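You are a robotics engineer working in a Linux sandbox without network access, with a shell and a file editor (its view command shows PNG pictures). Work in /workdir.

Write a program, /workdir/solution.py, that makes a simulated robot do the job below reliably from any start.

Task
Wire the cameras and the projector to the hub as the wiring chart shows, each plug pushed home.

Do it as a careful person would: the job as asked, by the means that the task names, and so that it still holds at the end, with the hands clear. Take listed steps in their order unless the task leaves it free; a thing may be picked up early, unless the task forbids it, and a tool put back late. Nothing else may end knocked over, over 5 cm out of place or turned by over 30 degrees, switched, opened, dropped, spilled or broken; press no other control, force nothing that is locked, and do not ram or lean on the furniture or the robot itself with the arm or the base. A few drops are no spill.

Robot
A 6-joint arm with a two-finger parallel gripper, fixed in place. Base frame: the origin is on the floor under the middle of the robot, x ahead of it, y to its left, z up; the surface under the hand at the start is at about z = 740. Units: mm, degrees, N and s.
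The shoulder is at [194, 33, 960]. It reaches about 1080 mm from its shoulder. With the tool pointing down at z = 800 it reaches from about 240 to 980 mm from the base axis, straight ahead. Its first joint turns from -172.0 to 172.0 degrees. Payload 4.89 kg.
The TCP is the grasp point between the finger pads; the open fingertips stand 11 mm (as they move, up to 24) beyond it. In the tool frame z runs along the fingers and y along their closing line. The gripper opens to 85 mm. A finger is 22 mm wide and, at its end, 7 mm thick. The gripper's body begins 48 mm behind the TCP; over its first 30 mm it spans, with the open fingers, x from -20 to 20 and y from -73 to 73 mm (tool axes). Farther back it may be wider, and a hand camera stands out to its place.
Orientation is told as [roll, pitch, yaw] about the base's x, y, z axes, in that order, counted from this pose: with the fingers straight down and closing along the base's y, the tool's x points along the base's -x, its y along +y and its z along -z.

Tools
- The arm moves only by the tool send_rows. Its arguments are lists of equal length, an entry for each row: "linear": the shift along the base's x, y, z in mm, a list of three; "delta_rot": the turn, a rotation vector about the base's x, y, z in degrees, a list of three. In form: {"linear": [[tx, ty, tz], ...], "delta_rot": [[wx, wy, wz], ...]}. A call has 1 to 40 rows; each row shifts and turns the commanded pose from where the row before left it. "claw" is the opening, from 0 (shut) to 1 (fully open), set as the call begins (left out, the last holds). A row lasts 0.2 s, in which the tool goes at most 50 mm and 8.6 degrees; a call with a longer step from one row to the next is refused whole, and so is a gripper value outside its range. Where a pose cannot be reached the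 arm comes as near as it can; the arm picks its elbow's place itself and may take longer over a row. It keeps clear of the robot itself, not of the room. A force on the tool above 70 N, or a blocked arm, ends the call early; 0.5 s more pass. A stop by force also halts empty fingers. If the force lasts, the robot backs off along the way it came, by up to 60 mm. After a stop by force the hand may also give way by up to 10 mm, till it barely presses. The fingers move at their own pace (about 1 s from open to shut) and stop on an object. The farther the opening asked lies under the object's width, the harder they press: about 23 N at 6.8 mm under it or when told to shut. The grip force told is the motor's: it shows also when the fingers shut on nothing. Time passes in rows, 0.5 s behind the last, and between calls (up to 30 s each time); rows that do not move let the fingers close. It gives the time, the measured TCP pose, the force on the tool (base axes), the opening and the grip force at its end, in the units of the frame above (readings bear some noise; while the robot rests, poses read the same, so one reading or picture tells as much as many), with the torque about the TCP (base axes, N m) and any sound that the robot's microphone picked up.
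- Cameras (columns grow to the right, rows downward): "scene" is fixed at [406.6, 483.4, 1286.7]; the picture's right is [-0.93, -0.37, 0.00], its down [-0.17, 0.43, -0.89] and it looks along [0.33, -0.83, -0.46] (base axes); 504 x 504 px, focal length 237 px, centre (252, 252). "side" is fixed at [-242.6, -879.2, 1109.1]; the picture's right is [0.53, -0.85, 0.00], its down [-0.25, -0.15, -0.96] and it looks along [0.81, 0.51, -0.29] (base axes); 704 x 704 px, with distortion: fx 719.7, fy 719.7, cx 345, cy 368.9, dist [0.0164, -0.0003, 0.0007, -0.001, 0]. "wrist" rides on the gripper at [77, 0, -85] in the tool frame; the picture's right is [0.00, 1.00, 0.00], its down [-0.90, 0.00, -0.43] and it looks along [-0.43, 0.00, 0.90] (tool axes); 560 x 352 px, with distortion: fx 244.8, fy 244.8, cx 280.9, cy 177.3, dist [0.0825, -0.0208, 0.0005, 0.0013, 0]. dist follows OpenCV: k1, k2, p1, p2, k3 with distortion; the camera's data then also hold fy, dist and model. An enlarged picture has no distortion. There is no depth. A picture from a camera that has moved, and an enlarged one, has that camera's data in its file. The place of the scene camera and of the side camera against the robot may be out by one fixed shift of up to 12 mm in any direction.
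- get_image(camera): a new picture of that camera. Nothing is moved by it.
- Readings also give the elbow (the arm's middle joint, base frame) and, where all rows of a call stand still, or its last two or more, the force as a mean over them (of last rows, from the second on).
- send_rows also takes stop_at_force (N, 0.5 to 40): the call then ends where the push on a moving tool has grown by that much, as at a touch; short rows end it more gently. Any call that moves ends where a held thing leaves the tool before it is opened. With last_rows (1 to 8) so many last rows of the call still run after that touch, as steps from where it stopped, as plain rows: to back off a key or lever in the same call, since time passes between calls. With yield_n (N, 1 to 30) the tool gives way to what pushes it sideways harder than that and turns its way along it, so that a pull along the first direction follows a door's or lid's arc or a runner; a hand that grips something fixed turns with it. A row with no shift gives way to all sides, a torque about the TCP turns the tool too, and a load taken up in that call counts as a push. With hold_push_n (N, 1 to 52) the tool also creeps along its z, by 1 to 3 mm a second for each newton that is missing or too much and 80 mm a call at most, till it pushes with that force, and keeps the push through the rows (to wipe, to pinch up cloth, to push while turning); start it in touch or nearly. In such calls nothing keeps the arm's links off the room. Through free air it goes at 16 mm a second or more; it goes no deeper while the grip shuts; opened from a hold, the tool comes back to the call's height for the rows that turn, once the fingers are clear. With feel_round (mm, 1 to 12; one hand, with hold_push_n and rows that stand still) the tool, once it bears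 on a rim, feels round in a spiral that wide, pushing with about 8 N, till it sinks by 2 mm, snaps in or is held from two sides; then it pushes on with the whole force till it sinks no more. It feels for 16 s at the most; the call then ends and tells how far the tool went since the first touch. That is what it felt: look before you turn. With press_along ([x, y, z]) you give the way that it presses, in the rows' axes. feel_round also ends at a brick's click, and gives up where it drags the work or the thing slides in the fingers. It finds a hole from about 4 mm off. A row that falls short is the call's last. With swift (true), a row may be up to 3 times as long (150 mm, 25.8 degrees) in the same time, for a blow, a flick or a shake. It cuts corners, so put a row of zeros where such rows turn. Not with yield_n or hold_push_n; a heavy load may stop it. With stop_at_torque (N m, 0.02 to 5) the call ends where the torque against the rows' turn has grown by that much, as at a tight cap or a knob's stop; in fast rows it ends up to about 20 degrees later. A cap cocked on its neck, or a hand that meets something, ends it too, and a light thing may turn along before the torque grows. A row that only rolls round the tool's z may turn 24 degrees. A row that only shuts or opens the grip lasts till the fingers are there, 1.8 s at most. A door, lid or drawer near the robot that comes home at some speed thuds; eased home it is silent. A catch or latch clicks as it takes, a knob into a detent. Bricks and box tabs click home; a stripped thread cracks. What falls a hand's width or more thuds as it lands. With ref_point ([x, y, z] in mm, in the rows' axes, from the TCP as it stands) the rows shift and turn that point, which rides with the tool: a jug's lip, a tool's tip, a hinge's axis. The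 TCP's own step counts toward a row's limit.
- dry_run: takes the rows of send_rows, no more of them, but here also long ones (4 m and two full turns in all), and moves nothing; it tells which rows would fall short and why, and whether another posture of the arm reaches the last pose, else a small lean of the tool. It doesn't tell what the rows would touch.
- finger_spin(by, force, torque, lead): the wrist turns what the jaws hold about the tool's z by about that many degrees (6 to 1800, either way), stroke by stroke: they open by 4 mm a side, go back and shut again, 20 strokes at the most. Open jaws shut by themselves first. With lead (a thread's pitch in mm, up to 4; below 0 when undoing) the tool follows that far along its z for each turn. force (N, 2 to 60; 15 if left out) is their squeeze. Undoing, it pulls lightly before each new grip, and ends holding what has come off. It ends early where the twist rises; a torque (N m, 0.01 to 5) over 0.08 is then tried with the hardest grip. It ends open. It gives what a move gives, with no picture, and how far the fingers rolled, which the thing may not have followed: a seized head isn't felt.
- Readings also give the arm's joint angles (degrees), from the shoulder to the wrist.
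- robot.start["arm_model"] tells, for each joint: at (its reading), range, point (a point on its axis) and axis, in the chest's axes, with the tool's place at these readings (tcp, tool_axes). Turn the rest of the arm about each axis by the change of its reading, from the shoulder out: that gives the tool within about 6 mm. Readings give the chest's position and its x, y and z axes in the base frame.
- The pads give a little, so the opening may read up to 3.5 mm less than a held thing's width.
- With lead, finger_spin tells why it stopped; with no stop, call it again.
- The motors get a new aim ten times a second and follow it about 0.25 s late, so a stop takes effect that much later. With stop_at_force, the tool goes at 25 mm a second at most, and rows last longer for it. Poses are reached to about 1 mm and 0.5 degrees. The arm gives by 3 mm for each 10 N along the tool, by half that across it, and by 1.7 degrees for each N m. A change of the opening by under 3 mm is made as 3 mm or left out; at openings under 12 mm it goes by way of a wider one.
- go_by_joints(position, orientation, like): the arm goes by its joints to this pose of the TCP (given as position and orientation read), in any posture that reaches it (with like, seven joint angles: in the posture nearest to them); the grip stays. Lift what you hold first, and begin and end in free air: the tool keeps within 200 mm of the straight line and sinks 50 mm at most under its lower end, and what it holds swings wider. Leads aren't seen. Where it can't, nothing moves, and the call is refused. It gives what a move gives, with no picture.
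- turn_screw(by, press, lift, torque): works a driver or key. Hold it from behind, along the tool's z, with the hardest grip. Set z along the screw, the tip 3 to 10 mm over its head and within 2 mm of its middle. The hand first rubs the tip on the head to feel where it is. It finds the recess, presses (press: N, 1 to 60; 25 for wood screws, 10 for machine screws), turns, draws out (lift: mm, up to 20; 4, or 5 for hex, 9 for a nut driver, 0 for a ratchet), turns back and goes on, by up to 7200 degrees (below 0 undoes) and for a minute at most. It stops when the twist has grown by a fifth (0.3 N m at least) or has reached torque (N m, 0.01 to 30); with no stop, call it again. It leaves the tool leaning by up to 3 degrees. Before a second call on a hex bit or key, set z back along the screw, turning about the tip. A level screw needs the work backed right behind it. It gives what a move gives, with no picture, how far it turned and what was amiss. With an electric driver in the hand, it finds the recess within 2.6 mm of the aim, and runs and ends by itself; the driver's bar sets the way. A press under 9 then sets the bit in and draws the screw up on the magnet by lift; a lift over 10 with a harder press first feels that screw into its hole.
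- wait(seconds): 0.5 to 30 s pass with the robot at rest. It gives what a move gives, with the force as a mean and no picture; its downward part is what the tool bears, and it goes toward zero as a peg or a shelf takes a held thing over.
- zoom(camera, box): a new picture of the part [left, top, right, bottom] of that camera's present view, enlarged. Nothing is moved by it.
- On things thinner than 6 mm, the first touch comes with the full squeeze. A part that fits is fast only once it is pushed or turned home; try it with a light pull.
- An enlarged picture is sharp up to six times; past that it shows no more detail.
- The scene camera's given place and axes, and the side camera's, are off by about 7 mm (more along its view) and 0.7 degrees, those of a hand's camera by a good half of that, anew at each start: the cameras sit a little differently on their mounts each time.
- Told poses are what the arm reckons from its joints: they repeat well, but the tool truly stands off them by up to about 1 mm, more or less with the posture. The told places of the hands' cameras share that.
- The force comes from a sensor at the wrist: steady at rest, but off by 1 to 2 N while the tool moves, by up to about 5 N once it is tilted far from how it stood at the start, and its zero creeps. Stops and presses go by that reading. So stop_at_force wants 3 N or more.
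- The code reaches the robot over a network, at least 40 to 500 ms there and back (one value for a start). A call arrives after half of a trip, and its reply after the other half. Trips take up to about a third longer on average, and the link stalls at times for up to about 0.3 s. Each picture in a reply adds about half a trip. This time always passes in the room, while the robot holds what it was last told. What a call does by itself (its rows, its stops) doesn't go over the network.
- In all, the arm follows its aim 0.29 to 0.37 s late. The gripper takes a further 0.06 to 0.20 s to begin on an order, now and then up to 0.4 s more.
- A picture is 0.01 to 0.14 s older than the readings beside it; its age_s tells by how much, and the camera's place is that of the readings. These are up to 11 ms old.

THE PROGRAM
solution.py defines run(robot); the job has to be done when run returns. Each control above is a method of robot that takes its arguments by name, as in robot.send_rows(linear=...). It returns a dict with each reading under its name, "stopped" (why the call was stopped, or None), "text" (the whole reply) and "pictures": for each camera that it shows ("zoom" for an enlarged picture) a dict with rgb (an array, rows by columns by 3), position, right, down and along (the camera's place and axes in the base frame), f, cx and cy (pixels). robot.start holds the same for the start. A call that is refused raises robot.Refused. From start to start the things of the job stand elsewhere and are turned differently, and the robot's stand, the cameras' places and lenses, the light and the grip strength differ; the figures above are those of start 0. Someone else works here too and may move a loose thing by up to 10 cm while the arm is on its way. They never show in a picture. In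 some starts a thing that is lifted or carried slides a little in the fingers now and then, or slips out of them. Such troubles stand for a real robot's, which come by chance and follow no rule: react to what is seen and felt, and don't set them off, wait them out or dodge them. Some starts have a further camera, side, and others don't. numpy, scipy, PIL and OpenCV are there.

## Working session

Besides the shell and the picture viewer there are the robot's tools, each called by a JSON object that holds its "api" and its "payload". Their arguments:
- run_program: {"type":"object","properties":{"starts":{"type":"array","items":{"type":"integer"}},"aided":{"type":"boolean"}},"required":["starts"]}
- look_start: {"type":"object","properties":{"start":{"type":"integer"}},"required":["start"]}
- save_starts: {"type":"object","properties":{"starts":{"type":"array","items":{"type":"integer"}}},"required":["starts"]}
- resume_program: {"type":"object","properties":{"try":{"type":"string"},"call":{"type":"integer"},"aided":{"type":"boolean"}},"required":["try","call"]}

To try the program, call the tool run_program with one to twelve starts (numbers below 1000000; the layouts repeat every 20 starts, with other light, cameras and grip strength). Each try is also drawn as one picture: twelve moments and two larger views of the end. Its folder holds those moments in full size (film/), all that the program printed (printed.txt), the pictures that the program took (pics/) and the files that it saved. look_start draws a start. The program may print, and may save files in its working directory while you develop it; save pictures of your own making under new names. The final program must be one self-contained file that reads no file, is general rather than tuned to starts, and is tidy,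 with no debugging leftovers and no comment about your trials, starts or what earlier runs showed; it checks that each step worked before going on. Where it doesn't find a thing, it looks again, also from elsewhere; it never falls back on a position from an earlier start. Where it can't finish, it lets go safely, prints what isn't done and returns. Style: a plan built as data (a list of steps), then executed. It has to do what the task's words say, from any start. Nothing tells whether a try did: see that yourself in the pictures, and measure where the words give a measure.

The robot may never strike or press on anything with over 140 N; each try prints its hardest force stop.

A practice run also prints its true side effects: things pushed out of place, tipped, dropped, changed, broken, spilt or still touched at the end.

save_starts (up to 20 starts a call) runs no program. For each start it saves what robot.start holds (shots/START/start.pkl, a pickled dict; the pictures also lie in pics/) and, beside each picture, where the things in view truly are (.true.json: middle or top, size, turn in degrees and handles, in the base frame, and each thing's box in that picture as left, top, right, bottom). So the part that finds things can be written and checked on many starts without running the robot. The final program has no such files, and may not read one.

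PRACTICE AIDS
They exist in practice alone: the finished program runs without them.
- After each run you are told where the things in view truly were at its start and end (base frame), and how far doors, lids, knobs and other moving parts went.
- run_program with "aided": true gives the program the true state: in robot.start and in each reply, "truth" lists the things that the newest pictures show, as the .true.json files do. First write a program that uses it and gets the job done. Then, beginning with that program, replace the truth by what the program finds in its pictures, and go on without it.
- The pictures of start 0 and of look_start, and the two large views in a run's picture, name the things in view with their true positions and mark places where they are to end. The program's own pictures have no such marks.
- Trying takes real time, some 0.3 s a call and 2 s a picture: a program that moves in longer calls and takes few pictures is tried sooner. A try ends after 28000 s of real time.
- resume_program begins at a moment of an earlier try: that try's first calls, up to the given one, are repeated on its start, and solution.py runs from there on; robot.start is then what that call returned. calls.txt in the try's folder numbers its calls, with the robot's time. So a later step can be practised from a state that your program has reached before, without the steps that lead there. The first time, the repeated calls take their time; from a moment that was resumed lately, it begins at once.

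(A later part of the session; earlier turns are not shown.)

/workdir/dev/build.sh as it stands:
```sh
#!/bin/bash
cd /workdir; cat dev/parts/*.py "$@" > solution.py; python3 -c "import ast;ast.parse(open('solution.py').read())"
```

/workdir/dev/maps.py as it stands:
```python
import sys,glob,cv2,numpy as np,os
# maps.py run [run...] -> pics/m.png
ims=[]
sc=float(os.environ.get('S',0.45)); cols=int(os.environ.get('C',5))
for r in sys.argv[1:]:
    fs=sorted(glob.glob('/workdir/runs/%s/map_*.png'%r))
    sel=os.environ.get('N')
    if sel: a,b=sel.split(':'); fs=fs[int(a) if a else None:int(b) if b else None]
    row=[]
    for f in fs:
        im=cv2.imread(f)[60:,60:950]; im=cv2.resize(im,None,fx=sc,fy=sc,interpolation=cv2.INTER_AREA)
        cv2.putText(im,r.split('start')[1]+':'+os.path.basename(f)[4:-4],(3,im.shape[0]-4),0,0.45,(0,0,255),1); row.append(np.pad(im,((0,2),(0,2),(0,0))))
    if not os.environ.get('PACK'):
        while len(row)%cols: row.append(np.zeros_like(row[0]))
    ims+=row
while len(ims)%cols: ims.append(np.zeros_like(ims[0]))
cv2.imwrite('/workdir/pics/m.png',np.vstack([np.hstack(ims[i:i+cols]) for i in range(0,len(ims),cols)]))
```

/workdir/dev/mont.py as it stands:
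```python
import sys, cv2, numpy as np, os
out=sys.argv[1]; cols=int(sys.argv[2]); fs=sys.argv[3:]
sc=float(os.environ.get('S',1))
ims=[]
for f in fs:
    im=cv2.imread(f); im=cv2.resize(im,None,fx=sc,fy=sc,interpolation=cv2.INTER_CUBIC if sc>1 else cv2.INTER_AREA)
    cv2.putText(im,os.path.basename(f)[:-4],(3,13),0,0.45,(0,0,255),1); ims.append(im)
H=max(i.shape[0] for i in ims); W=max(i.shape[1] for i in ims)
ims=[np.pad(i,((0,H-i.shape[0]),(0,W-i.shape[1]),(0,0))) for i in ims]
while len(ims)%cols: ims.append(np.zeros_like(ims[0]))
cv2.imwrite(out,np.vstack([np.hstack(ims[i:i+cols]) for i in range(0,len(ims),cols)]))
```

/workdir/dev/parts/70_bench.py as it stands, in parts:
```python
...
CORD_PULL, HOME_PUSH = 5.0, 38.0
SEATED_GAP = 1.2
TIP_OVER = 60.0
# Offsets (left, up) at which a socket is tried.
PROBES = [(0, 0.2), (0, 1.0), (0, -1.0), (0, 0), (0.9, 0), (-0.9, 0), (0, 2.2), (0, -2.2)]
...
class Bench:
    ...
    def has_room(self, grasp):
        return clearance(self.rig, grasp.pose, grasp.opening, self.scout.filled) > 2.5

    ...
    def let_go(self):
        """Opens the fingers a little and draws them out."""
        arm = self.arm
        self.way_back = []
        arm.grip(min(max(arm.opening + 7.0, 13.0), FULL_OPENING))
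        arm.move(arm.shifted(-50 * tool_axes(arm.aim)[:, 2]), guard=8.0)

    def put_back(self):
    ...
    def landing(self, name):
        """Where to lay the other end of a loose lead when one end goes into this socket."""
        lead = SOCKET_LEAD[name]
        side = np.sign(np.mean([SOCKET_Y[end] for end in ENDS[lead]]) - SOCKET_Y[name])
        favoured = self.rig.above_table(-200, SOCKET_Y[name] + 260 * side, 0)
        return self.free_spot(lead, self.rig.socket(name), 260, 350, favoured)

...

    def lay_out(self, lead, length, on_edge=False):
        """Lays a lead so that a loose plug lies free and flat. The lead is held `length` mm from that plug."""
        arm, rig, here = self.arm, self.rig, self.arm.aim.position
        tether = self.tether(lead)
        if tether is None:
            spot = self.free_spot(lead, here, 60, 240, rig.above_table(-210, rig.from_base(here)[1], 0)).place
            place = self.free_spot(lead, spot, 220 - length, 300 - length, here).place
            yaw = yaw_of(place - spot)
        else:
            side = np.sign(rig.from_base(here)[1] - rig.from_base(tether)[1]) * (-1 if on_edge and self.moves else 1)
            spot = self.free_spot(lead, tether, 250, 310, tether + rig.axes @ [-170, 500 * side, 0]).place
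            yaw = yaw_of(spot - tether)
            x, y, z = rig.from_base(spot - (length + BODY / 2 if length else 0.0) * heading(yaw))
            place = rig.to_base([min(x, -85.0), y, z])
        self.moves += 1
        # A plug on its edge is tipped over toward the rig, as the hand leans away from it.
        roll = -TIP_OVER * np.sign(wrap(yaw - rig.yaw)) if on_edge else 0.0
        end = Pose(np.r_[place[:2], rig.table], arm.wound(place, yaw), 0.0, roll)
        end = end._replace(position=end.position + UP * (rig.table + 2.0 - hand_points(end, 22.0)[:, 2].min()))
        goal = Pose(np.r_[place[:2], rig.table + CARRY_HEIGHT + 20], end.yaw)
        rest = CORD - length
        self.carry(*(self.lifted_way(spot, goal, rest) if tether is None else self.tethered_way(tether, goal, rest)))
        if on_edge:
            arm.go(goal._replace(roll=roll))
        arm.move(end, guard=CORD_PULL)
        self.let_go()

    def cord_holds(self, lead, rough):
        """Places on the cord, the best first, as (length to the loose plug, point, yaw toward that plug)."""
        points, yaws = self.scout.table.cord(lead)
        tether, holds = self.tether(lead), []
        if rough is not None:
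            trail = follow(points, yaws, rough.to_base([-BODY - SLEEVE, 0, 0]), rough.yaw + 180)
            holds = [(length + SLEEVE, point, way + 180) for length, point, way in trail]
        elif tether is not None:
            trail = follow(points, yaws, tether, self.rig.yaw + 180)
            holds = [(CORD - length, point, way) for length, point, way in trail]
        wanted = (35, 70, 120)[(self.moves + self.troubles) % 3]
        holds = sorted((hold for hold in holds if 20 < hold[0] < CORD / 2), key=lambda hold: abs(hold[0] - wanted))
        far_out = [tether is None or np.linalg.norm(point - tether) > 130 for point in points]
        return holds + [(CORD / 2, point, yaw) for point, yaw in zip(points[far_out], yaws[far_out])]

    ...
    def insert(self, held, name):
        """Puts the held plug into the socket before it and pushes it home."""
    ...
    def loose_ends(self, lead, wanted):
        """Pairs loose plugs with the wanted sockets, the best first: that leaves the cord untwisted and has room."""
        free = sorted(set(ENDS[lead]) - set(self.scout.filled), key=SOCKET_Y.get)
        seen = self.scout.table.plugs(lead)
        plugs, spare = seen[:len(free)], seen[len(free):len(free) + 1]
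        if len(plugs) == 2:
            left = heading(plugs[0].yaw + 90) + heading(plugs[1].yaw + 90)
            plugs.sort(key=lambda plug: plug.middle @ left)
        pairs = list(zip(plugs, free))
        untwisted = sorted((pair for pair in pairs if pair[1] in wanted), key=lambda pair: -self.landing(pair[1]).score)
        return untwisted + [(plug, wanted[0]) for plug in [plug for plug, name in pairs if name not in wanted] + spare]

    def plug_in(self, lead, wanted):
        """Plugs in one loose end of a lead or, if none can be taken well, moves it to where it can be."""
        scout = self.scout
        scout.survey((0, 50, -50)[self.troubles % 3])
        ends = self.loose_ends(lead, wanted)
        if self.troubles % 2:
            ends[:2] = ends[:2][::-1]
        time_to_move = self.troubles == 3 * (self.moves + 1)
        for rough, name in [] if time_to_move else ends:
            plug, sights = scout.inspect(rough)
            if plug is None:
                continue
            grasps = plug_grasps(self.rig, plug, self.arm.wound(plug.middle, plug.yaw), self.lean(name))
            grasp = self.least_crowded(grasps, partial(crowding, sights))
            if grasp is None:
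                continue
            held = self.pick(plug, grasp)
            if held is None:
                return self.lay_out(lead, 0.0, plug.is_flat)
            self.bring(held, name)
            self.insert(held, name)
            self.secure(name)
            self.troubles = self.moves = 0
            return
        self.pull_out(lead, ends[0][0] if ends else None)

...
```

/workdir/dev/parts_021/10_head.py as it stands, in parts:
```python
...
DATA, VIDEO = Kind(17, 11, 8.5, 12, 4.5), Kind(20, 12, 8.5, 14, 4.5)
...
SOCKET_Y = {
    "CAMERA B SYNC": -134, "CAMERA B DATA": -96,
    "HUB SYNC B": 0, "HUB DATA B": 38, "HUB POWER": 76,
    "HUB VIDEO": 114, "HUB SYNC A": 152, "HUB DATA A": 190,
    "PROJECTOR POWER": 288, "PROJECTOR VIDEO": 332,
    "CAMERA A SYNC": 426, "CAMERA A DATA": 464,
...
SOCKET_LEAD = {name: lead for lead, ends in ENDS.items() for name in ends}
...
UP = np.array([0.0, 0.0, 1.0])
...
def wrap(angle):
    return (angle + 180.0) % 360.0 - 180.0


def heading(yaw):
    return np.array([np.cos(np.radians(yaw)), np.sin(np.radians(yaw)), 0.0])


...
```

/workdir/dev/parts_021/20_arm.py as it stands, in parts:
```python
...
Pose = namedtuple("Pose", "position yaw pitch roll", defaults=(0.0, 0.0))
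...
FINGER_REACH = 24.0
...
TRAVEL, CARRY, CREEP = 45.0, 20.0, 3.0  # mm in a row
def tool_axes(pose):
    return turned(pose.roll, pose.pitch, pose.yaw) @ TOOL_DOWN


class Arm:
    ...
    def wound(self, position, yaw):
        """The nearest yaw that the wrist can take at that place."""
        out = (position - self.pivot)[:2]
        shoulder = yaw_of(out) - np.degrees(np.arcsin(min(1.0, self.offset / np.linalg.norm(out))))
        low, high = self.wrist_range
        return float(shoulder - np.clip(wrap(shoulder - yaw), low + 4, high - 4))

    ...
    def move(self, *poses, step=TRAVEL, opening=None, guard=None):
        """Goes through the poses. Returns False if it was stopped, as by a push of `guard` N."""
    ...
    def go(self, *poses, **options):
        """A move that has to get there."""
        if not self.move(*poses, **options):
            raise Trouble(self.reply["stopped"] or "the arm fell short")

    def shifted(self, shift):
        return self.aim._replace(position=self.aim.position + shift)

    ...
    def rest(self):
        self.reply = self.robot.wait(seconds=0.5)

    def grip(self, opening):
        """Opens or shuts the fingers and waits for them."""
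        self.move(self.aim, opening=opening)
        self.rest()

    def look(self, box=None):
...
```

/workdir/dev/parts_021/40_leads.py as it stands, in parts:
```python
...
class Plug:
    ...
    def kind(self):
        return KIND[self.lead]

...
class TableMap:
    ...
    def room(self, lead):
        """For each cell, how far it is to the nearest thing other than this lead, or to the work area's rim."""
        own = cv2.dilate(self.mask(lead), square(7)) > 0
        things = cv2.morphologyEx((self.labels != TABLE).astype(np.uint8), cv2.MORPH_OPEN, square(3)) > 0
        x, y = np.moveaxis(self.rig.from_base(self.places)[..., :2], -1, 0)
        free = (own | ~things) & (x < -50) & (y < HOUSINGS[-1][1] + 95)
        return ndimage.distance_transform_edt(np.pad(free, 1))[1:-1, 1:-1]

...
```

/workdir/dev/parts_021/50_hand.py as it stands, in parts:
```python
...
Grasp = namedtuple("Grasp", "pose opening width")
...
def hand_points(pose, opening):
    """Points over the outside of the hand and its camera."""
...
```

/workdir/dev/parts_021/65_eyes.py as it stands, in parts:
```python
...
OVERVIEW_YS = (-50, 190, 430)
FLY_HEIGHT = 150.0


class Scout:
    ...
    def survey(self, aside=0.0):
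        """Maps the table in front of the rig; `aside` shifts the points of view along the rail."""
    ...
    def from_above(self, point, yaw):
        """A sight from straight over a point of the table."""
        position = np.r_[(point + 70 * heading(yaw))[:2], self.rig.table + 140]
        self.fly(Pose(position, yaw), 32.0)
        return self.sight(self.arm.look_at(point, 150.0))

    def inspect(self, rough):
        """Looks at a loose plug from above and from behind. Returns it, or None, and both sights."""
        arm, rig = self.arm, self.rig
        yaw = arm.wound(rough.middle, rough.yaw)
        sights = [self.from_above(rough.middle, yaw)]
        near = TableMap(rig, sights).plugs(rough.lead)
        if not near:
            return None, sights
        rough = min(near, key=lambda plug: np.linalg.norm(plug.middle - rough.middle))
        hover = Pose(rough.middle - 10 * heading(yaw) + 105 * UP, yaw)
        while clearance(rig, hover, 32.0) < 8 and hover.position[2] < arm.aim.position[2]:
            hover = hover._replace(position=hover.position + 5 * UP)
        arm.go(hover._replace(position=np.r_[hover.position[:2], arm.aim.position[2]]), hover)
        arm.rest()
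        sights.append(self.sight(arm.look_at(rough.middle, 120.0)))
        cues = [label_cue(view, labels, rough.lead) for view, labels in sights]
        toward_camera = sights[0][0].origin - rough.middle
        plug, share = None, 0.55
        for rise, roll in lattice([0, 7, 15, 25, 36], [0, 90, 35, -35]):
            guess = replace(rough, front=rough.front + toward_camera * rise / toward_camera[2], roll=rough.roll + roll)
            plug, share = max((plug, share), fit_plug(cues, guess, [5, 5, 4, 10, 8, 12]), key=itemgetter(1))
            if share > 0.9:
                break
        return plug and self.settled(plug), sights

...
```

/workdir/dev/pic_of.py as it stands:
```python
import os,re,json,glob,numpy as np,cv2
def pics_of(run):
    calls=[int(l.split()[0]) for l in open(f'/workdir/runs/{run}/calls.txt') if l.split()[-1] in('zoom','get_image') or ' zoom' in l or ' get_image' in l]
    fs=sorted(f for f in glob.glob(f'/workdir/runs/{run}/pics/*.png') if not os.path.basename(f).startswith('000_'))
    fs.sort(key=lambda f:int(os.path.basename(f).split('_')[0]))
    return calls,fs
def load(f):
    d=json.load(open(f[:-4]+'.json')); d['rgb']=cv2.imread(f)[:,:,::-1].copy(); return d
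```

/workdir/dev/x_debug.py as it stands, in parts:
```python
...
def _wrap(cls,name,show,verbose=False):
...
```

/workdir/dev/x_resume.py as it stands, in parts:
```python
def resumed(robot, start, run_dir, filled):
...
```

```bash
cd /workdir && cat > dev/drift.py <<'EOF'
import sys; sys.path.insert(0,'/workdir/dev'); sys.path.insert(0,'/workdir')
from pic_of import *
import pickle
from scipy.spatial.transform import Rotation as R
for run in sys.argv[1:]:
    calls,fs=pics_of(run)
    d=pickle.load(open(f'/workdir/runs/{run}/rig.pkl','rb'))
    A=R.from_euler('z',d['yaw'],degrees=True).as_matrix()
    out=[];last=-99
    for c,f in zip(calls,fs):
        j=json.load(open(f[:-4]+'.json')); p=(np.array(j['position'])-d['origin'])@A+[0,0,45]
        if 415<p[2]<440 and abs(p[1]-190)<12 and abs(p[0]+185)<12 and c>last+8: out.append(p); last=c
    out=np.array(out)-out[0]
    print(run,'z',' '.join('%.1f'%v for v in out[:,2]),'| xy max %.1f'%np.abs(out[:,:2]).max())
EOF
python3 dev/drift.py $(cd runs; ls -d 021_* 020_*)
```

```text
020_start60 z 0.0 1.5 1.3 0.6 1.2 0.0 1.2 -0.2 1.1 1.1 0.8 0.8 -0.6 | xy max 3.4
020_start62 z 0.0 1.2 0.8 0.8 0.4 1.4 1.2 0.2 0.8 1.6 1.6 1.6 1.7 0.5 | xy max 2.1
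020_start64 z 0.0 0.1 -0.3 0.2 0.6 -0.2 0.4 -0.4 0.4 0.5 -0.2 -0.6 0.1 | xy max 2.5
020_start65 z 0.0 1.3 1.2 1.1 0.5 1.2 0.4 0.9 1.2 1.2 1.6 2.0 0.3 | xy max 4.4
020_start67 z 0.0 -0.5 -1.0 -0.6 0.3 0.3 -0.3 1.2 2.1 1.6 1.9 0.5 -0.7 0.0 | xy max 1.9
020_start68 z 0.0 0.2 1.4 -0.1 0.6 0.6 1.2 1.4 0.6 0.1 0.4 -0.1 1.0 | xy max 3.5
020_start69 z 0.0 1.3 0.7 0.2 0.6 0.5 0.5 -0.2 -1.0 0.8 0.6 0.2 0.8 0.6 | xy max 2.0
020_start71 z 0.0 0.2 0.7 1.0 0.2 1.6 1.3 0.5 2.0 2.5 3.3 -0.3 1.1 | xy max 2.5
020_start75 z 0.0 0.8 0.3 1.3 -0.1 1.4 -0.4 0.5 0.0 -0.4 -0.2 -0.9 -0.1 | xy max 2.2
020_start77 z 0.0 0.0 -0.1 -0.6 0.4 0.5 0.1 0.0 0.8 0.0 0.9 0.5 -0.2 -0.4 | xy max 2.5
020_start78 z 0.0 0.5 0.7 0.6 0.4 0.1 0.2 -0.6 -0.1 0.2 0.5 0.9 0.5 | xy max 2.8
020_start79 z 0.0 1.6 0.6 1.3 1.6 0.5 1.5 0.7 1.1 1.0 0.1 0.8 0.6 0.4 1.0 | xy max 3.7
021_start107 z 0.0 0.5 0.8 0.3 0.9 0.5 0.8 0.5 1.5 1.9 2.3 -0.8 -0.2 -0.3 | xy max 3.3
021_start118 z 0.0 0.6 0.1 1.6 0.0 -0.6 1.5 -0.2 -0.1 0.5 0.4 0.5 1.7 | xy max 2.3
021_start81 z 0.0 1.3 0.4 1.2 0.5 0.2 1.4 0.0 0.9 0.4 0.6 0.2 0.7 | xy max 2.3
021_start83 z 0.0 0.4 -0.4 0.1 1.0 0.3 1.3 0.5 0.5 1.2 -0.1 0.5 1.8 1.2 2.9 4.4 6.0 4.5 3.9 | xy max 3.1
021_start86 z 0.0 1.4 0.6 -0.1 0.4 0.8 1.1 -0.4 0.1 0.0 0.9 -0.3 0.3 | xy max 1.7
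021_start87 z 0.0 -0.2 0.2 0.2 -0.3 0.7 0.5 -0.2 0.8 0.2 -0.8 0.1 -0.6 0.1 -0.3 | xy max 2.2
021_start89 z 0.0 1.3 0.4 0.5 -1.0 1.0 0.7 0.9 0.1 0.3 0.9 2.1 0.6 0.6 0.7 1.5 | xy max 2.7
021_start90 z 0.0 0.0 0.8 1.4 0.2 1.1 1.0 0.6 0.6 0.9 1.3 0.0 0.4 | xy max 1.8
021_start92 z 0.0 1.3 0.3 1.3 2.3 2.6 0.7 -0.9 -0.7 -0.1 -0.2 -1.0 -0.7 | xy max 2.8
021_start93 z 0.0 -1.1 -0.1 0.9 0.5 0.1 -0.1 -1.5 -0.8 -0.7 -0.4 -0.8 -0.9 | xy max 2.5
021_start96 z 0.0 1.2 1.2 -0.2 1.0 1.3 1.4 0.3 1.5 1.8 1.1 2.5 2.5 | xy max 3.4
021_start98 z 0.0 1.4 0.6 1.6 -0.1 0.4 0.3 0.6 0.8 0.3 1.0 -0.5 0.5 | xy max 2.1
```

```bash
cd /workdir && awk '/^\[64[0-9] /{p=1} /^\[76[0-9] /{p=0} p' runs/021_start89/log.txt | grep -v '^     fit' | cut -c1-175; N=11:16 S=0.6 C=2 PACK=1 python3 dev/maps.py 021_start89; ls runs/021_start89/map*
```

```text
[643 1224s] insert CAMERA A DATA
[646 1227s] gap CAMERA A DATA -0.28
[656 1238s] survey 
[656 1238s] loose_ends blue([-244.0, 196.0, 8.5] y-72 p0.0 r90.0)>HUB DATA A
[662 1246s] inspect blue([-241.5, 195.3, 8.5] y-70 p0.0 r90.0)
[662 1246s] least_crowded [-242.7, 198.5, 24.7] y-70 p0 r0 open 21 crowd 0.000
     . 666 send [-241.44, 200.44, 24.55] [0.0, 0.2, -69.6] F [0.2, -1.1, 0.4] w 21.3 stopped in row 8: the force on the tool changed by as much as was asked; the commanded pos
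[670 1260s] take [-242.7, 198.5, 24.7] y-70 p0 r0 open 21 felt 0.55 w 11.2
[670 1260s] pick None
[680 1282s] lay_out RELOCATED ('blue', 0.0, True) at [-267.0, 268.0, 58.0]
[681 1282s] TEXT heard: thud
[690 1296s] survey 
[690 1296s] loose_ends blue([-304.0, 245.0, 8.5] y-144 p0.0 r90.0)>HUB DATA A
[698 1307s] inspect blue([-314.4, 241.0, 4.7] y-150 p-0.9 r21.6)
[698 1307s] least_crowded None
[698 1307s] least_crowded [-239.0, 302.0, 24.0] y-141 p0 r0 open 14 crowd 0.000
[701 1310s] least_crowded [-236.0, 300.0, 24.0] y-144 p0 r0 open 14 crowd 0.000
[701 1310s] cord width 4.32 lift 0
     . 705 send [-234.78, 297.95, 24.75] [0.2, -0.1, 216.3] F [-0.2, -0.8, -0.2] w 14.0 stopped in row 6: the force on the tool changed by as much as was asked; the commanded 
[709 1324s] take [-236.0, 300.0, 24.0] y-144 p0 r0 open 14 felt -0.25 w 2.3
[718 1343s] lay_out RELOCATED ('blue', np.float64(73.42364607702045)) at [-179.0, 293.0, 76.0]
[728 1356s] survey 
[728 1356s] loose_ends blue([-264.0, 244.0, 5.5] y-156 p0.0 r0.0)>HUB DATA A
[734 1367s] inspect blue([-263.6, 242.4, 6.5] y-154 p-5.9 r0.1)
[734 1367s] least_crowded [-258.7, 244.8, 25.7] y-154 p-6 r0 open 27 crowd 0.000
     . 738 send [-258.15, 242.57, 25.15] [0.2, -6.0, 205.6] F [0.0, -0.8, 0.0] w 26.8 stopped in row 8: the force on the tool changed by as much as was asked; the commanded po
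[742 1381s] take [-258.7, 244.8, 25.7] y-154 p-6 r0 open 27 felt 0.05 w 17.2
[742 1381s] pick blue([17.56, 0.0, -20.05] y0.0 p-0.3 r0.0)
[749 1399s] bring F [0.4, -0.9, -0.9]
     . 750 wait [-34.68, 191.23, 65.25] [0.0, 0.2, 0.1] F [0.1, -0.9, -0.9] w 17.2 
[751 1400s] in_hand blue([17.53, 0.16, -19.33] y-0.5 p-2.9 r0.0)
[751 1400s] socket HUB DATA A [0.16, -0.14]
     . 752 send [-28.03, 190.67, 65.55] [-0.2, 2.8, 0.5] F [-0.1, -0.4, -1.6] w 17.2 
     . 753 wait [-28.1, 190.6, 65.55] [-0.2, 2.8, 0.5] F [0.1, -0.6, -1.5] w 17.2 
     . 754 send [-27.18, 190.24, 65.15] [-0.2, 2.8, 0.5] F [-0.1, -0.5, -1.3] w 17.2 
     . 755 wait [-27.11, 190.17, 65.15] [-0.2, 2.8, 0.5] F [-0.4, -0.8, -0.9] w 17.2 
     . 756 send [-21.74, 189.61, 65.85] [-0.2, 2.9, 0.5] F [-7.6, -0.5, 3.0] w 17.2 
     . 757 wait [-21.74, 189.61, 65.85] [-0.2, 2.9, 0.5] F [-7.0, -0.5, 3.0] w 17.2 
     . 758 send [-15.23, 189.75, 65.75] [-0.2, 4.2, 0.3] F [-34.6, -0.8, 7.7] w 16.9 
[758 1408s] TEXT heard: snap
     . 759 wait [-15.23, 189.75, 65.75] [-0.2, 4.2, 0.3] F [-34.4, -0.8, 7.8] w 16.9 
     . 760 send [-15.66, 189.75, 65.45] [-0.3, 3.1, 0.3] F [-7.6, -2.8, -0.4] w 16.9 
     . 761 send [-15.73, 189.82, 65.45] [-0.3, 3.1, 0.2] F [-0.1, -0.8, -0.8] w 23.7 
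     . 762 wait [-15.8, 189.75, 65.45] [-0.3, 3.1, 0.2] F [-0.2, -0.9, -0.8] w 23.7 
     . 763 send [-11.77, 190.39, 115.35] [-0.3, 3.1, 0.2] F [0.1, -0.6, -1.2] w 23.7 
runs/021_start89/map_0055.png
runs/021_start89/map_0103.png
runs/021_start89/map_0150.png
runs/021_start89/map_0201.png
runs/021_start89/map_0254.png
runs/021_start89/map_0304.png
runs/021_start89/map_0355.png
runs/021_start89/map_0400.png
runs/021_start89/map_0449.png
runs/021_start89/map_0498.png
runs/021_start89/map_0556.png
runs/021_start89/map_0599.png
runs/021_start89/map_0656.png
runs/021_start89/map_0690.png
runs/021_start89/map_0728.png
runs/021_start89/map_0812.png
```

```bash
cd /workdir && cat dev/x_resume.py; grep -l "0.0, True" runs/*/log.txt | while read f; do echo $f; grep -A3 "0.0, True" $f | grep -E 'RELOC|loose_ends|TEXT' | cut -c1-150; done
```

```text
def resumed(robot, start, run_dir, filled):
    class R:
        def __init__(s): s.start=pickle.load(open('/workdir/shots/%d/start.pkl'%start,'rb')); s.Refused=robot.Refused
        def __getattr__(s,k): return getattr(robot,k)
    b=Bench(R()); b.arm.rest(); b.arm.aim=b.arm.pose._replace(pitch=round(b.arm.pose.pitch),roll=0.0)
    d=pickle.load(open('/workdir/runs/%s/rig.pkl'%run_dir,'rb'))
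    b.rig=Rig(d['origin'],d['yaw']); b.arm.mount=d['mount']; b.scout=Scout(b.arm,b.rig)
    b.scout.filled={n:0.0 for n in filled}
    return b
runs/015_start24/log.txt
[34 854s] lay_out RELOCATED ('green', 0.0, True) at [-192.0, -162.0, 58.0]
[43 869s] loose_ends green([-142.0, -184.0, 5.5] y-96 p0.0 r0.0)>CAMERA B DATA green([-157.0, -86.0, 8.5] y126 p0.0 r90.0)>CAMERA B DATA
runs/016_start47/log.txt
[1215 2259s] lay_out RELOCATED ('green', 0.0, True) at [-240.0, 276.0, 58.0]
[1225 2275s] loose_ends green([-175.0, 308.0, 5.5] y60 p0.0 r0.0)>CAMERA B DATA
runs/018_start0/log.txt
[125 226s] lay_out RELOCATED ('white', 0.0, True) at [-223.0, 365.0, 58.0]
[134 241s] loose_ends white([-147.0, 397.0, 6.0] y84 p0.0 r0.0)>PROJECTOR VIDEO
[158 287s] lay_out RELOCATED ('white', 0.0, True) at [-223.0, 365.0, 58.0]
[176 312s] loose_ends white([-149.0, 398.0, 6.0] y84 p0.0 r0.0)>PROJECTOR VIDEO
runs/021_start83/log.txt
[675 1333s] lay_out RELOCATED ('blue', 0.0, True) at [-241.0, 240.0, 38.0]
[685 1347s] loose_ends blue([-199.0, 237.0, 8.5] y-78 p0.0 r90.0)>HUB DATA A blue([-172.0, 402.0, 5.5] y96 p0.0 r0.0)>CAMERA A DATA
[710 1425s] lay_out RELOCATED ('blue', 0.0, True) at [-238.0, 61.0, 58.0]
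[719 1439s] loose_ends blue([-162.0, 84.0, 8.5] y-60 p0.0 r90.0)>HUB DATA A blue([-161.0, 276.0, 5.5] y102 p0.0 r0.0)>CAMERA A DATA blue([-141.0, 180.
[742 1518s] lay_out RELOCATED ('blue', 0.0, True) at [-266.0, 303.0, 58.0]
[751 1532s] loose_ends blue([-276.0, 147.0, 5.5] y-84 p0.0 r0.0)>HUB DATA A blue([-219.0, 298.0, 5.5] y6 p0.0 r0.0)>CAMERA A DATA
runs/021_start89/log.txt
[680 1282s] lay_out RELOCATED ('blue', 0.0, True) at [-267.0, 268.0, 58.0]
[681 1282s] TEXT heard: thud
[690 1296s] loose_ends blue([-304.0, 245.0, 8.5] y-144 p0.0 r90.0)>HUB DATA A
```

```bash
cd /workdir && python3 - <<'EOF'
def sub(path,a,b):
    s=open(path).read(); assert s.count(a)==1,(path,a,s.count(a)); open(path,'w').write(s.replace(a,b))
A,E,B='dev/parts/20_arm.py','dev/parts/65_eyes.py','dev/parts/70_bench.py'
sub(A,'''    def grip(self, opening):
''','''    def pause(self):
        """Comes to rest in free air. The next moves count from where the tool stands, so errors do not add up."""
        self.rest()
        self.aim = self.pose

    def grip(self, opening):
''')
sub(E,'''opening=opening)
        arm.rest()
''','''opening=opening)
        arm.pause()
''')
sub(E,'''hover)
        arm.rest()
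''','''hover)
        arm.pause()
''')
sub(B,'''        arm.rest()
        self.way_back.append(arm.aim)
''','''        arm.pause()
        self.way_back.append(arm.aim)
''')
sub(E,'''FLY_HEIGHT = 150.0
''','''FLY_HEIGHT = 150.0
AJAR = 32.0  # the opening for close looks
''')
s=open(E).read().replace('Pose(position, yaw), 32.0)','Pose(position, yaw), AJAR)').replace('hover, 32.0)','hover, AJAR)'); open(E,'w').write(s)
sub(B,'''TIP_OVER = 60.0
''','''# The way of the fingertips that tips a plug over: aside from its middle, and above its lower side.
TIP_OVER = [(0, 8), (7.5, 8), (14.5, 14), (21.5, 16), (34, 13.5)]
''')
sub(B,'''    def lay_out(self, lead, length, on_edge=False):
        """Lays a lead so that a loose plug lies free and flat. The lead is held `length` mm from that plug."""
''','''    def lay_out(self, lead, length):
        """Lays a lead so that a loose plug lies free. The lead is held `length` mm from that plug."""
''')
sub(B,''' * (-1 if on_edge and self.moves else 1)
''',''' * (1 if length else -1)
''')
sub(B,'''        # A plug on its edge is tipped over toward the rig, as the hand leans away from it.
        roll = -TIP_OVER * np.sign(wrap(yaw - rig.yaw)) if on_edge else 0.0
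        end = Pose(np.r_[place[:2], rig.table], arm.wound(place, yaw), 0.0, roll)
        end = end._replace(position=end.position + UP * (rig.table + 2.0 - hand_points(end, 22.0)[:, 2].min()))
''','''        end = Pose(np.r_[place[:2], rig.table + FINGER_REACH + 2.0], arm.wound(place, yaw))
''')
sub(B,'''        if on_edge:
            arm.go(goal._replace(roll=roll))
        arm.move(end, guard=CORD_PULL)
        self.let_go()
''','''        arm.move(end, guard=CORD_PULL)
        self.let_go()

    def tip_over(self, plug):
        """Pushes over a plug that lies on its edge, each time the other way. Returns False if there is no room."""
        arm, yaw = self.arm, self.arm.wound(plug.middle, plug.yaw)
        foot, across = plug.middle + (FINGER_REACH - plug.kind.width / 2) * UP, heading(yaw + 90) * (-1) ** self.moves
        first, *onward = [Pose(foot + aside * across + height * UP, yaw) for aside, height in TIP_OVER]
        if not all(self.has_room(Grasp(pose, AJAR, 0.0)) for pose in (first, onward[-1])):
            return False
        self.moves += 1
        arm.go(first._replace(position=np.r_[foot[:2], arm.aim.position[2]]), opening=AJAR)
        if arm.move(first, guard=CORD_PULL):
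            arm.move(*onward, step=CREEP, guard=CORD_PULL)
        self.let_go()
        return True
''')
sub(B,'''                return self.lay_out(lead, 0.0, plug.is_flat)
''','''                return self.lay_out(lead, 0.0)
''')
sub(B,'''            if plug is None:
                continue
''','''            if plug is None:
                continue
            if plug.on_edge and self.moves % 3 < 2 and self.tip_over(plug):
                return
''')
EOF
cat >> dev/x_debug.py <<'EOF'
_wrap(Bench,'tip_over',lambda b,a,r:'RELOC %s'%r,True)
EOF
cat > dev/x_t5.py <<'EOF'

def run(robot):
    t=robot.start['time_s']
    if abs(t-1238)<4: b=resumed(robot,9,'021_start89',[n for n in SOCKET_Y if n!='HUB DATA A'])
    else: b=resumed(robot,3,'021_start83',[n for n in SOCKET_Y if 'blue'!=SOCKET_LEAD[n]])
    for i in range(3):
        b.scout.survey()
        ends=[p for p,n in b.loose_ends('blue',['HUB DATA A']) if p.on_edge]
        if not ends: break
        plug,s=b.scout.inspect(ends[0])
        if plug is None or not plug.on_edge: break
        b.tip_over(plug)
        b.scout.inspect(plug)
EOF
dev/build.sh dev/x_debug.py dev/x_resume.py dev/x_t5.py
```

```text
(no output)
```

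{"api": "resume_program", "payload": {"try": "021_start89", "call": 656}}

```text
start 89: the program ran to its end; ended at 1335 s after 67 calls; force stops 0; side effects: none; picture: runs/022_start89/film.png
truly, at the start (base frame, mm): blue lead middle [323.0, -538.0, 743.0]; blue plug middle [407.0, -457.0, 745.0], turned -58.0 degrees; blue plug middle [432.0, -496.0, 745.0], turned -58.0 degrees; yellow lead middle [250.0, -857.0, 743.0]; yellow plug middle [280.0, -741.0, 745.0], turned -25.0 degrees; yellow plug middle [322.0, -761.0, 745.0], turned -25.0 degrees; white lead middle [553.0, -422.0, 743.0]; white plug middle [552.0, -305.0, 746.0], turned -11.0 degrees; white plug middle [597.0, -314.0, 746.0], turned -11.0 degrees; red lead middle [455.0, -648.0, 743.0]; red plug middle [464.0, -531.0, 746.0], turned -16.0 degrees; red plug middle [509.0, -544.0, 746.0], turned -16.0 degrees; green lead middle [569.0, -522.0, 744.0]; green plug middle [637.0, -439.0, 745.0], turned -54.0 degrees; green plug middle [664.0, -476.0, 745.0], turned -53.0 degrees; purple lead middle [147.0, -686.0, 743.0]
truly, at the end (base frame, mm): blue lead middle [570.0, -407.0, 757.0]; blue plug middle [752.0, -428.0, 785.0], turned 45.0 degrees; blue plug middle [392.0, -451.0, 750.0], turned -53.0 degrees; yellow lead middle [566.0, -491.0, 767.0]; yellow plug middle [726.0, -457.0, 785.0], turned -135.0 degrees; yellow plug middle [533.0, -650.0, 785.0], turned -135.0 degrees; white lead middle [513.0, -528.0, 762.0]; white plug middle [658.0, -521.0, 785.0], turned -135.0 degrees; white plug middle [504.0, -675.0, 785.0], turned -136.0 degrees; red lead middle [482.0, -556.0, 762.0]; red plug middle [627.0, -553.0, 785.0], turned -135.0 degrees; red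 plug middle [477.0, -702.0, 785.0], turned -135.0 degrees; green lead middle [337.0, -701.0, 761.0]; green plug middle [450.0, -729.0, 785.0], turned -135.0 degrees; green plug middle [355.0, -824.0, 785.0], turned -135.0 degrees; purple lead middle [300.0, -727.0, 761.0]
```

{"api": "resume_program", "payload": {"try": "021_start83", "call": 719}}

```text
start 83: the program ran to its end; ended at 1539 s after 67 calls; force stops 0; side effects: none; picture: runs/023_start83/film.png
truly, at the start (base frame, mm): blue lead middle [597.0, -453.0, 744.0]; blue plug middle [666.0, -363.0, 746.0], turned -53.0 degrees; blue plug middle [702.0, -394.0, 745.0], turned -49.0 degrees; yellow lead middle [335.0, -675.0, 744.0]; yellow plug middle [450.0, -625.0, 745.0], turned -76.0 degrees; yellow plug middle [450.0, -675.0, 745.0], turned -75.0 degrees; white lead middle [757.0, -295.0, 744.0]; white plug middle [796.0, -186.0, 746.0], turned -33.0 degrees; white plug middle [837.0, -208.0, 746.0], turned -33.0 degrees; red lead middle [457.0, -553.0, 743.0]; red plug middle [529.0, -460.0, 746.0], turned -49.0 degrees; red plug middle [559.0, -495.0, 746.0], turned -49.0 degrees; green lead middle [669.0, -352.0, 743.0]; green plug middle [718.0, -246.0, 745.0], turned -37.0 degrees; green plug middle [757.0, -275.0, 745.0], turned -35.0 degrees; purple lead middle [246.0, -716.0, 743.0]
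truly, at the end (base frame, mm): blue lead middle [548.0, -481.0, 764.0]; blue plug middle [583.0, -386.0, 748.0], turned -34.0 degrees; blue plug middle [469.0, -516.0, 750.0], turned 8.0 degrees; yellow lead middle [638.0, -417.0, 766.0]; yellow plug middle [797.0, -386.0, 785.0], turned -135.0 degrees; yellow plug middle [604.0, -579.0, 785.0], turned -135.0 degrees; white lead middle [583.0, -458.0, 761.0]; white plug middle [729.0, -450.0, 785.0], turned -135.0 degrees; white plug middle [575.0, -605.0, 785.0], turned -135.0 degrees; red lead middle [554.0, -486.0, 762.0]; red plug middle [698.0, -482.0, 785.0], turned -135.0 degrees; red plug middle [548.0, -631.0, 785.0], turned -136.0 degrees; green lead middle [400.0, -628.0, 761.0]; green plug middle [521.0, -658.0, 785.0], turned -135.0 degrees; green plug middle [426.0, -753.0, 785.0], turned -135.0 degrees; purple lead middle [371.0, -655.0, 762.0]
```

```bash
cd /workdir; for r in 022_start89 023_start83; do grep -v '^     fit' runs/$r/log.txt | cut -c1-150; echo; done; ls runs/022_start89/pics/*.png | tr '\n' ' '
```

```text
[10 1249s] survey 
[10 1249s] loose_ends blue([-244.0, 196.0, 8.5] y-72 p0.0 r90.0)>HUB DATA A
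[16 1258s] inspect blue([-241.7, 195.2, 8.5] y-70 p0.0 r90.0)
     . 17 send [-241.86, 194.93, 113.55] [-0.1, -0.4, -70.0] F [0.0, -0.4, -1.0] w 32.0 
     . 18 send [-241.72, 195.21, 31.65] [-0.1, -0.4, -70.0] F [0.3, -1.0, -0.4] w 32.0 
     . 19 send [-216.98, 204.56, 40.75] [-0.2, -0.3, -70.0] F [-1.2, -0.2, 1.9] w 32.5 stopped in row 14: the force on the tool changed by as much as 
     . 20 send [-217.54, 203.57, 38.95] [-0.2, -0.3, -70.0] F [-0.4, -0.2, 0.1] w 39.3 
     . 21 wait [-217.47, 203.64, 38.95] [-0.2, -0.3, -70.0] F [-0.2, -0.5, 0.2] w 39.3 
     . 22 send [-217.83, 204.13, 88.85] [-0.2, -0.3, -70.0] F [0.0, -0.7, -0.9] w 39.3 
[22 1271s] tip_over RELOC True
[28 1277s] inspect blue([-232.9, 198.7, 8.5] y-63 p0.0 r90.0)
[37 1288s] survey 
[37 1288s] loose_ends blue([-235.0, 199.0, 8.5] y-66 p0.0 r90.0)>HUB DATA A
[43 1297s] inspect blue([-232.9, 198.7, 8.5] y-63 p0.0 r90.0)
     . 44 send [-232.88, 199.1, 113.55] [0.1, -0.2, -63.1] F [-0.1, -0.6, -0.8] w 31.7 
     . 45 send [-233.38, 199.31, 32.45] [0.1, -0.2, -63.2] F [0.4, -0.8, -0.4] w 31.7 
     . 46 send [-263.42, 182.96, 37.95] [0.2, -0.2, -63.2] F [0.1, -0.6, -0.8] w 31.7 
     . 47 send [-263.78, 183.6, 38.15] [0.0, 0.1, -63.1] F [-0.4, -0.2, -0.6] w 38.7 
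     . 48 wait [-263.78, 183.6, 38.15] [0.0, 0.1, -63.1] F [0.1, -0.5, -0.9] w 38.7 
     . 49 send [-263.85, 183.39, 87.85] [0.0, 0.1, -63.1] F [-0.1, -1.1, -1.2] w 38.7 
[49 1311s] tip_over RELOC True
[55 1316s] inspect blue([-250.8, 193.0, 10.3] y-80 p-6.0 r109.8)
[64 1328s] survey 
[64 1328s] loose_ends blue([-253.0, 194.0, 5.5] y-84 p0.0 r0.0)>HUB DATA A blue([-34.0, 468.0, 8.5] y12 p0.0 r90.0)>HUB DATA A
[67 1335s] inspect None

[10 1450s] survey 
[10 1450s] loose_ends blue([-162.0, 84.0, 8.5] y-60 p0.0 r90.0)>HUB DATA A blue([-161.0, 276.0, 5.5] y102 p0.0 r0.0)>HUB DATA A blue([-141.0, 180.0, 8
[16 1459s] inspect blue([-163.0, 86.1, 10.9] y-61 p13.7 r89.9)
     . 17 send [-162.76, 85.44, 113.53] [-0.1, 0.2, -60.7] F [0.1, 0.5, -0.1] w 32.0 
     . 18 send [-162.62, 86.15, 34.23] [-0.1, 0.2, -60.6] F [0.4, 0.1, 0.0] w 32.0 
     . 19 send [-133.01, 102.09, 40.63] [-0.1, 0.2, -60.6] F [-0.1, 0.2, -0.1] w 32.0 
     . 20 send [-133.15, 102.09, 40.53] [-0.1, 0.2, -61.1] F [-0.2, -0.2, -0.2] w 38.7 
     . 21 wait [-133.08, 102.16, 40.53] [-0.1, 0.2, -61.1] F [-0.5, 0.2, -0.6] w 38.7 
     . 22 send [-133.43, 102.23, 90.23] [-0.1, 0.2, -61.1] F [0.8, 0.1, -0.5] w 39.2 
[22 1474s] tip_over RELOC True
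[28 1480s] inspect blue([-146.3, 102.8, 12.9] y-50 p16.0 r95.0)
[37 1491s] survey 
[37 1491s] loose_ends blue([-144.0, 100.0, 8.5] y-48 p0.0 r90.0)>HUB DATA A blue([-162.0, 277.0, 5.5] y102 p0.0 r0.0)>HUB DATA A blue([-140.0, 187.0, 
[43 1500s] inspect blue([-146.0, 102.7, 11.7] y-50 p13.3 r94.3)
     . 44 send [-146.44, 102.36, 113.63] [0.1, 0.1, -50.1] F [0.1, 0.7, -0.2] w 32.3 
     . 45 send [-145.74, 102.22, 34.43] [0.2, 0.1, -50.2] F [0.5, -0.2, 0.3] w 32.3 
     . 46 send [-172.3, 80.27, 40.73] [0.2, 0.1, -50.2] F [0.6, 0.0, -0.4] w 32.3 
     . 47 send [-172.37, 80.2, 40.83] [0.2, 0.1, -50.2] F [0.6, 0.1, -0.6] w 39.7 
     . 48 wait [-172.37, 80.2, 40.73] [0.2, 0.1, -50.2] F [0.3, 0.0, -0.4] w 39.7 
     . 49 send [-172.02, 80.7, 90.53] [0.2, 0.1, -50.2] F [-0.1, 0.4, -0.9] w 39.7 
[49 1515s] tip_over RELOC True
[55 1520s] inspect blue([-151.1, 102.0, 10.1] y-49 p4.4 r113.6)
[64 1532s] survey 
[64 1532s] loose_ends blue([-150.0, 101.0, 5.5] y-48 p0.0 r0.0)>HUB DATA A blue([-161.0, 276.0, 5.5] y102 p0.0 r0.0)>HUB DATA A blue([-140.0, 188.0, 8
[67 1538s] inspect None

runs/022_start89/pics/714_zoom.png runs/022_start89/pics/718_zoom.png runs/022_start89/pics/721_zoom.png runs/022_start89/pics/724_zoom.png runs/022_start89/pics/727_zoom.png runs/022_start89/pics/730_zoom.png runs/022_start89/pics/739_zoom.png runs/022_start89/pics/742_zoom.png runs/022_start89/pics/745_zoom.png runs/022_start89/pics/748_zoom.png runs/022_start89/pics/751_zoom.png runs/022_start89/pics/754_zoom.png runs/022_start89/pics/757_zoom.png runs/022_start89/pics/767_zoom.png runs/022_start89/pics/770_zoom.png runs/022_start89/pics/773_zoom.png runs/022_start89/pics/776_zoom.png runs/022_start89/pics/779_zoom.png runs/022_start89/pics/782_zoom.png 
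```

```bash
cd /workdir && P=runs/022_start89/pics; Q=runs/023_start83/pics; ls $Q/*.png | tr '\n' ' '; python3 dev/mont.py pics/a.png 3 $P/727_zoom.png $P/739_zoom.png $P/767_zoom.png $(ls $Q/*.png | sed -n '5p;7p;13p'); S=0.8 C=2 PACK=1 N=0:1 python3 dev/maps.py 022_start89 023_start83
```

```text
runs/023_start83/pics/780_zoom.png runs/023_start83/pics/784_zoom.png runs/023_start83/pics/787_zoom.png runs/023_start83/pics/790_zoom.png runs/023_start83/pics/793_zoom.png runs/023_start83/pics/796_zoom.png runs/023_start83/pics/806_zoom.png runs/023_start83/pics/809_zoom.png runs/023_start83/pics/812_zoom.png runs/023_start83/pics/815_zoom.png runs/023_start83/pics/818_zoom.png runs/023_start83/pics/821_zoom.png runs/023_start83/pics/824_zoom.png runs/023_start83/pics/833_zoom.png runs/023_start83/pics/836_zoom.png runs/023_start83/pics/839_zoom.png runs/023_start83/pics/842_zoom.png runs/023_start83/pics/845_zoom.png runs/023_start83/pics/848_zoom.png 
```

View /workdir/pics/a.png

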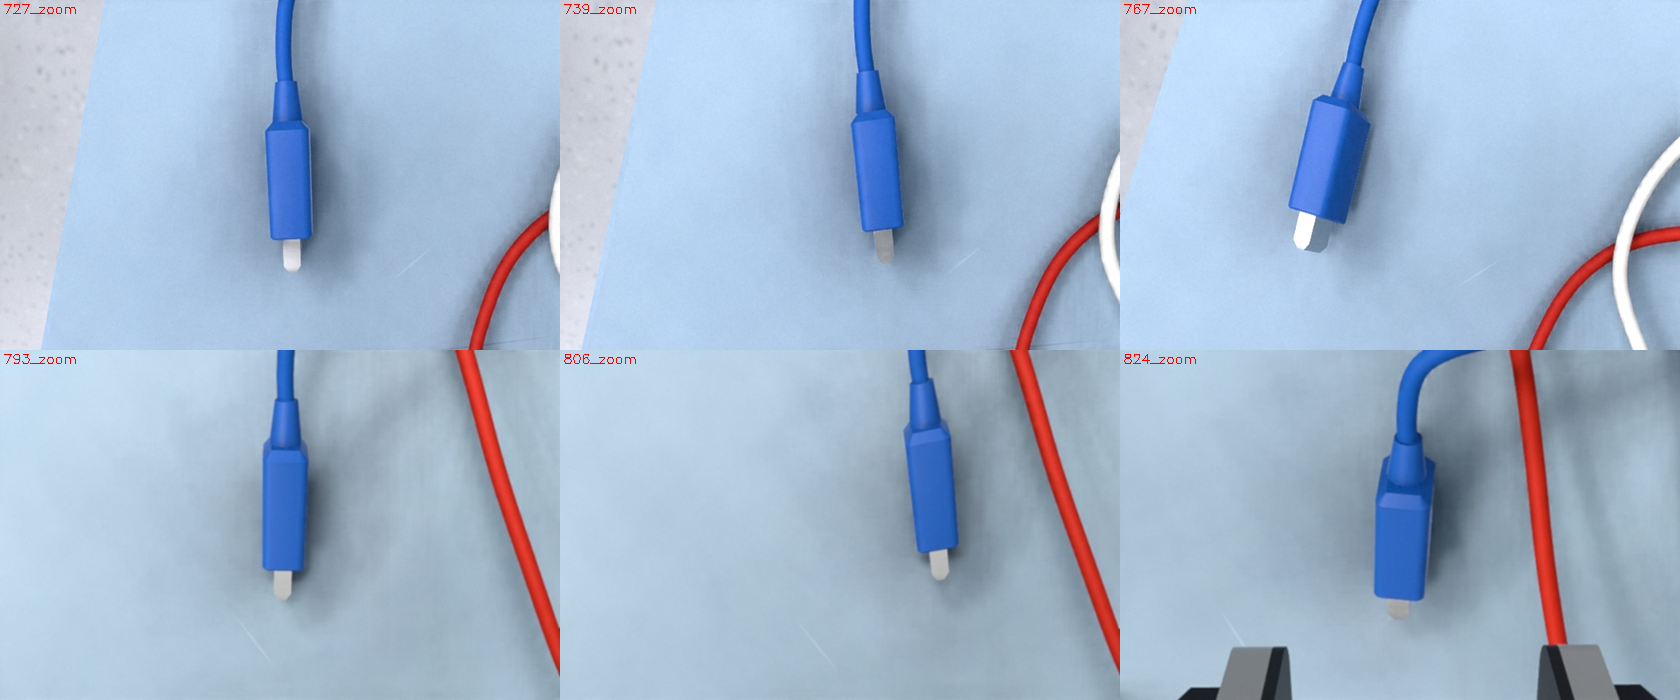

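View /workdir/pics/m.png

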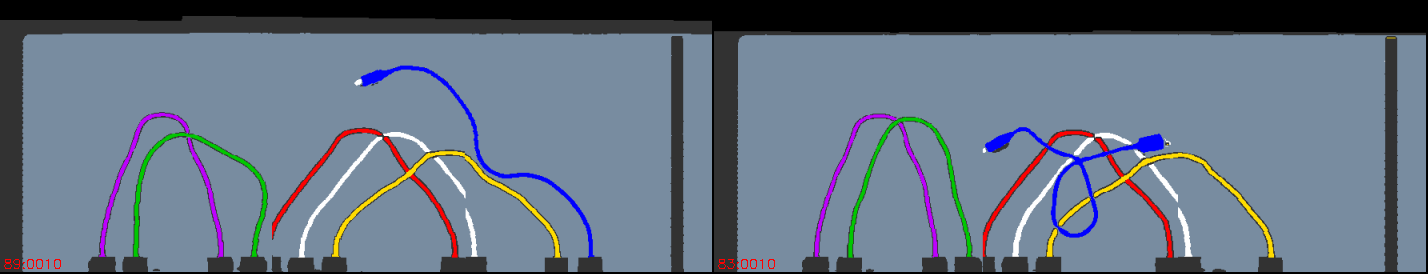

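```bash
cd /workdir && python3 - <<'EOF'
def sub(path,a,b):
    s=open(path).read(); assert s.count(a)==1,(path,a,s.count(a)); open(path,'w').write(s.replace(a,b))
import shutil
B='dev/parts/70_bench.py'
shutil.copy('dev/parts_021/70_bench.py',B)
sub(B,'''        arm.rest()
        self.way_back.append(arm.aim)
''','''        arm.pause()
        self.way_back.append(arm.aim)
''')
sub(B,'''        """Opens the fingers a little and draws them out."""
''','''        """Opens the fingers a little, draws them out and rolls them upright, so that nothing rides along."""
''')
sub(B,'''        arm.move(arm.shifted(-50 * tool_axes(arm.aim)[:, 2]), guard=8.0)
''','''        out = arm.shifted(-30 * tool_axes(arm.aim)[:, 2])
        arm.move(out, out._replace(position=out.position + 20 * UP, roll=0.0), guard=8.0)
''')
sub(B,'''        """Pairs loose plugs with the wanted sockets, the best first: that leaves the cord untwisted and has room."""
''','''        """Pairs loose plugs with the wanted sockets. The best first: lying flat, with the cord left untwisted."""
''')
sub(B,'''        untwisted = sorted((pair for pair in pairs if pair[1] in wanted), key=lambda pair: -self.landing(pair[1]).score)
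        return untwisted + [(plug, wanted[0]) for plug in [plug for plug, name in pairs if name not in wanted] + spare]
''','''        ends = sorted((pair for pair in pairs if pair[1] in wanted), key=lambda pair: -self.landing(pair[1]).score)
        ends += [(plug, wanted[0]) for plug, name in pairs if name not in wanted]
        return sorted(ends, key=lambda end: end[0].on_edge) + [(plug, wanted[0]) for plug in spare]
''')
sub(B,'''            if plug is None:
                continue
''','''            if plug is None or (plug.on_edge and self.moves % 3 == 2):
                continue
''')
s=open('dev/x_debug.py').read().replace("_wrap(Bench,'tip_over',lambda b,a,r:'RELOC %s'%r,True)\n",''); open('dev/x_debug.py','w').write(s)
EOF
diff -r dev/parts_021 dev/parts
```

```text
diff -r dev/parts_021/20_arm.py dev/parts/20_arm.py
115a116,120
>     def pause(self):
>         """Comes to rest in free air. The next moves count from where the tool stands, so errors do not add up."""
>         self.rest()
>         self.aim = self.pose
> 
diff -r dev/parts_021/65_eyes.py dev/parts/65_eyes.py
7a8
> AJAR = 32.0  # the opening for close looks
31c32
<         arm.rest()
---
>         arm.pause()
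63c64
<         self.fly(Pose(position, yaw), 32.0)
---
>         self.fly(Pose(position, yaw), AJAR)
76c77
<         while clearance(rig, hover, 32.0) < 8 and hover.position[2] < arm.aim.position[2]:
---
>         while clearance(rig, hover, AJAR) < 8 and hover.position[2] < arm.aim.position[2]:
79c80
<         arm.rest()
---
>         arm.pause()
diff -r dev/parts_021/70_bench.py dev/parts/70_bench.py
109c109
<         """Opens the fingers a little and draws them out."""
---
>         """Opens the fingers a little, draws them out and rolls them upright, so that nothing rides along."""
113c113,114
<         arm.move(arm.shifted(-50 * tool_axes(arm.aim)[:, 2]), guard=8.0)
---
>         out = arm.shifted(-30 * tool_axes(arm.aim)[:, 2])
>         arm.move(out, out._replace(position=out.position + 20 * UP, roll=0.0), guard=8.0)
254c255
<         arm.rest()
---
>         arm.pause()
299c300
<         """Pairs loose plugs with the wanted sockets, the best first: that leaves the cord untwisted and has room."""
---
>         """Pairs loose plugs with the wanted sockets. The best first: lying flat, with the cord left untwisted."""
307,308c308,310
<         untwisted = sorted((pair for pair in pairs if pair[1] in wanted), key=lambda pair: -self.landing(pair[1]).score)
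<         return untwisted + [(plug, wanted[0]) for plug in [plug for plug, name in pairs if name not in wanted] + spare]
---
>         ends = sorted((pair for pair in pairs if pair[1] in wanted), key=lambda pair: -self.landing(pair[1]).score)
>         ends += [(plug, wanted[0]) for plug, name in pairs if name not in wanted]
>         return sorted(ends, key=lambda end: end[0].on_edge) + [(plug, wanted[0]) for plug in spare]
320c322
<             if plug is None:
---
>             if plug is None or (plug.on_edge and self.moves % 3 == 2):
```

```bash
cd /workdir && dev/build.sh && awk 'length>120{print FILENAME": "FNR": "length}' solution.py; dev/build.sh dev/x_debug.py && rm -rf dev/parts_024 && cp -r dev/parts dev/parts_024
```

```text
(no output)
```

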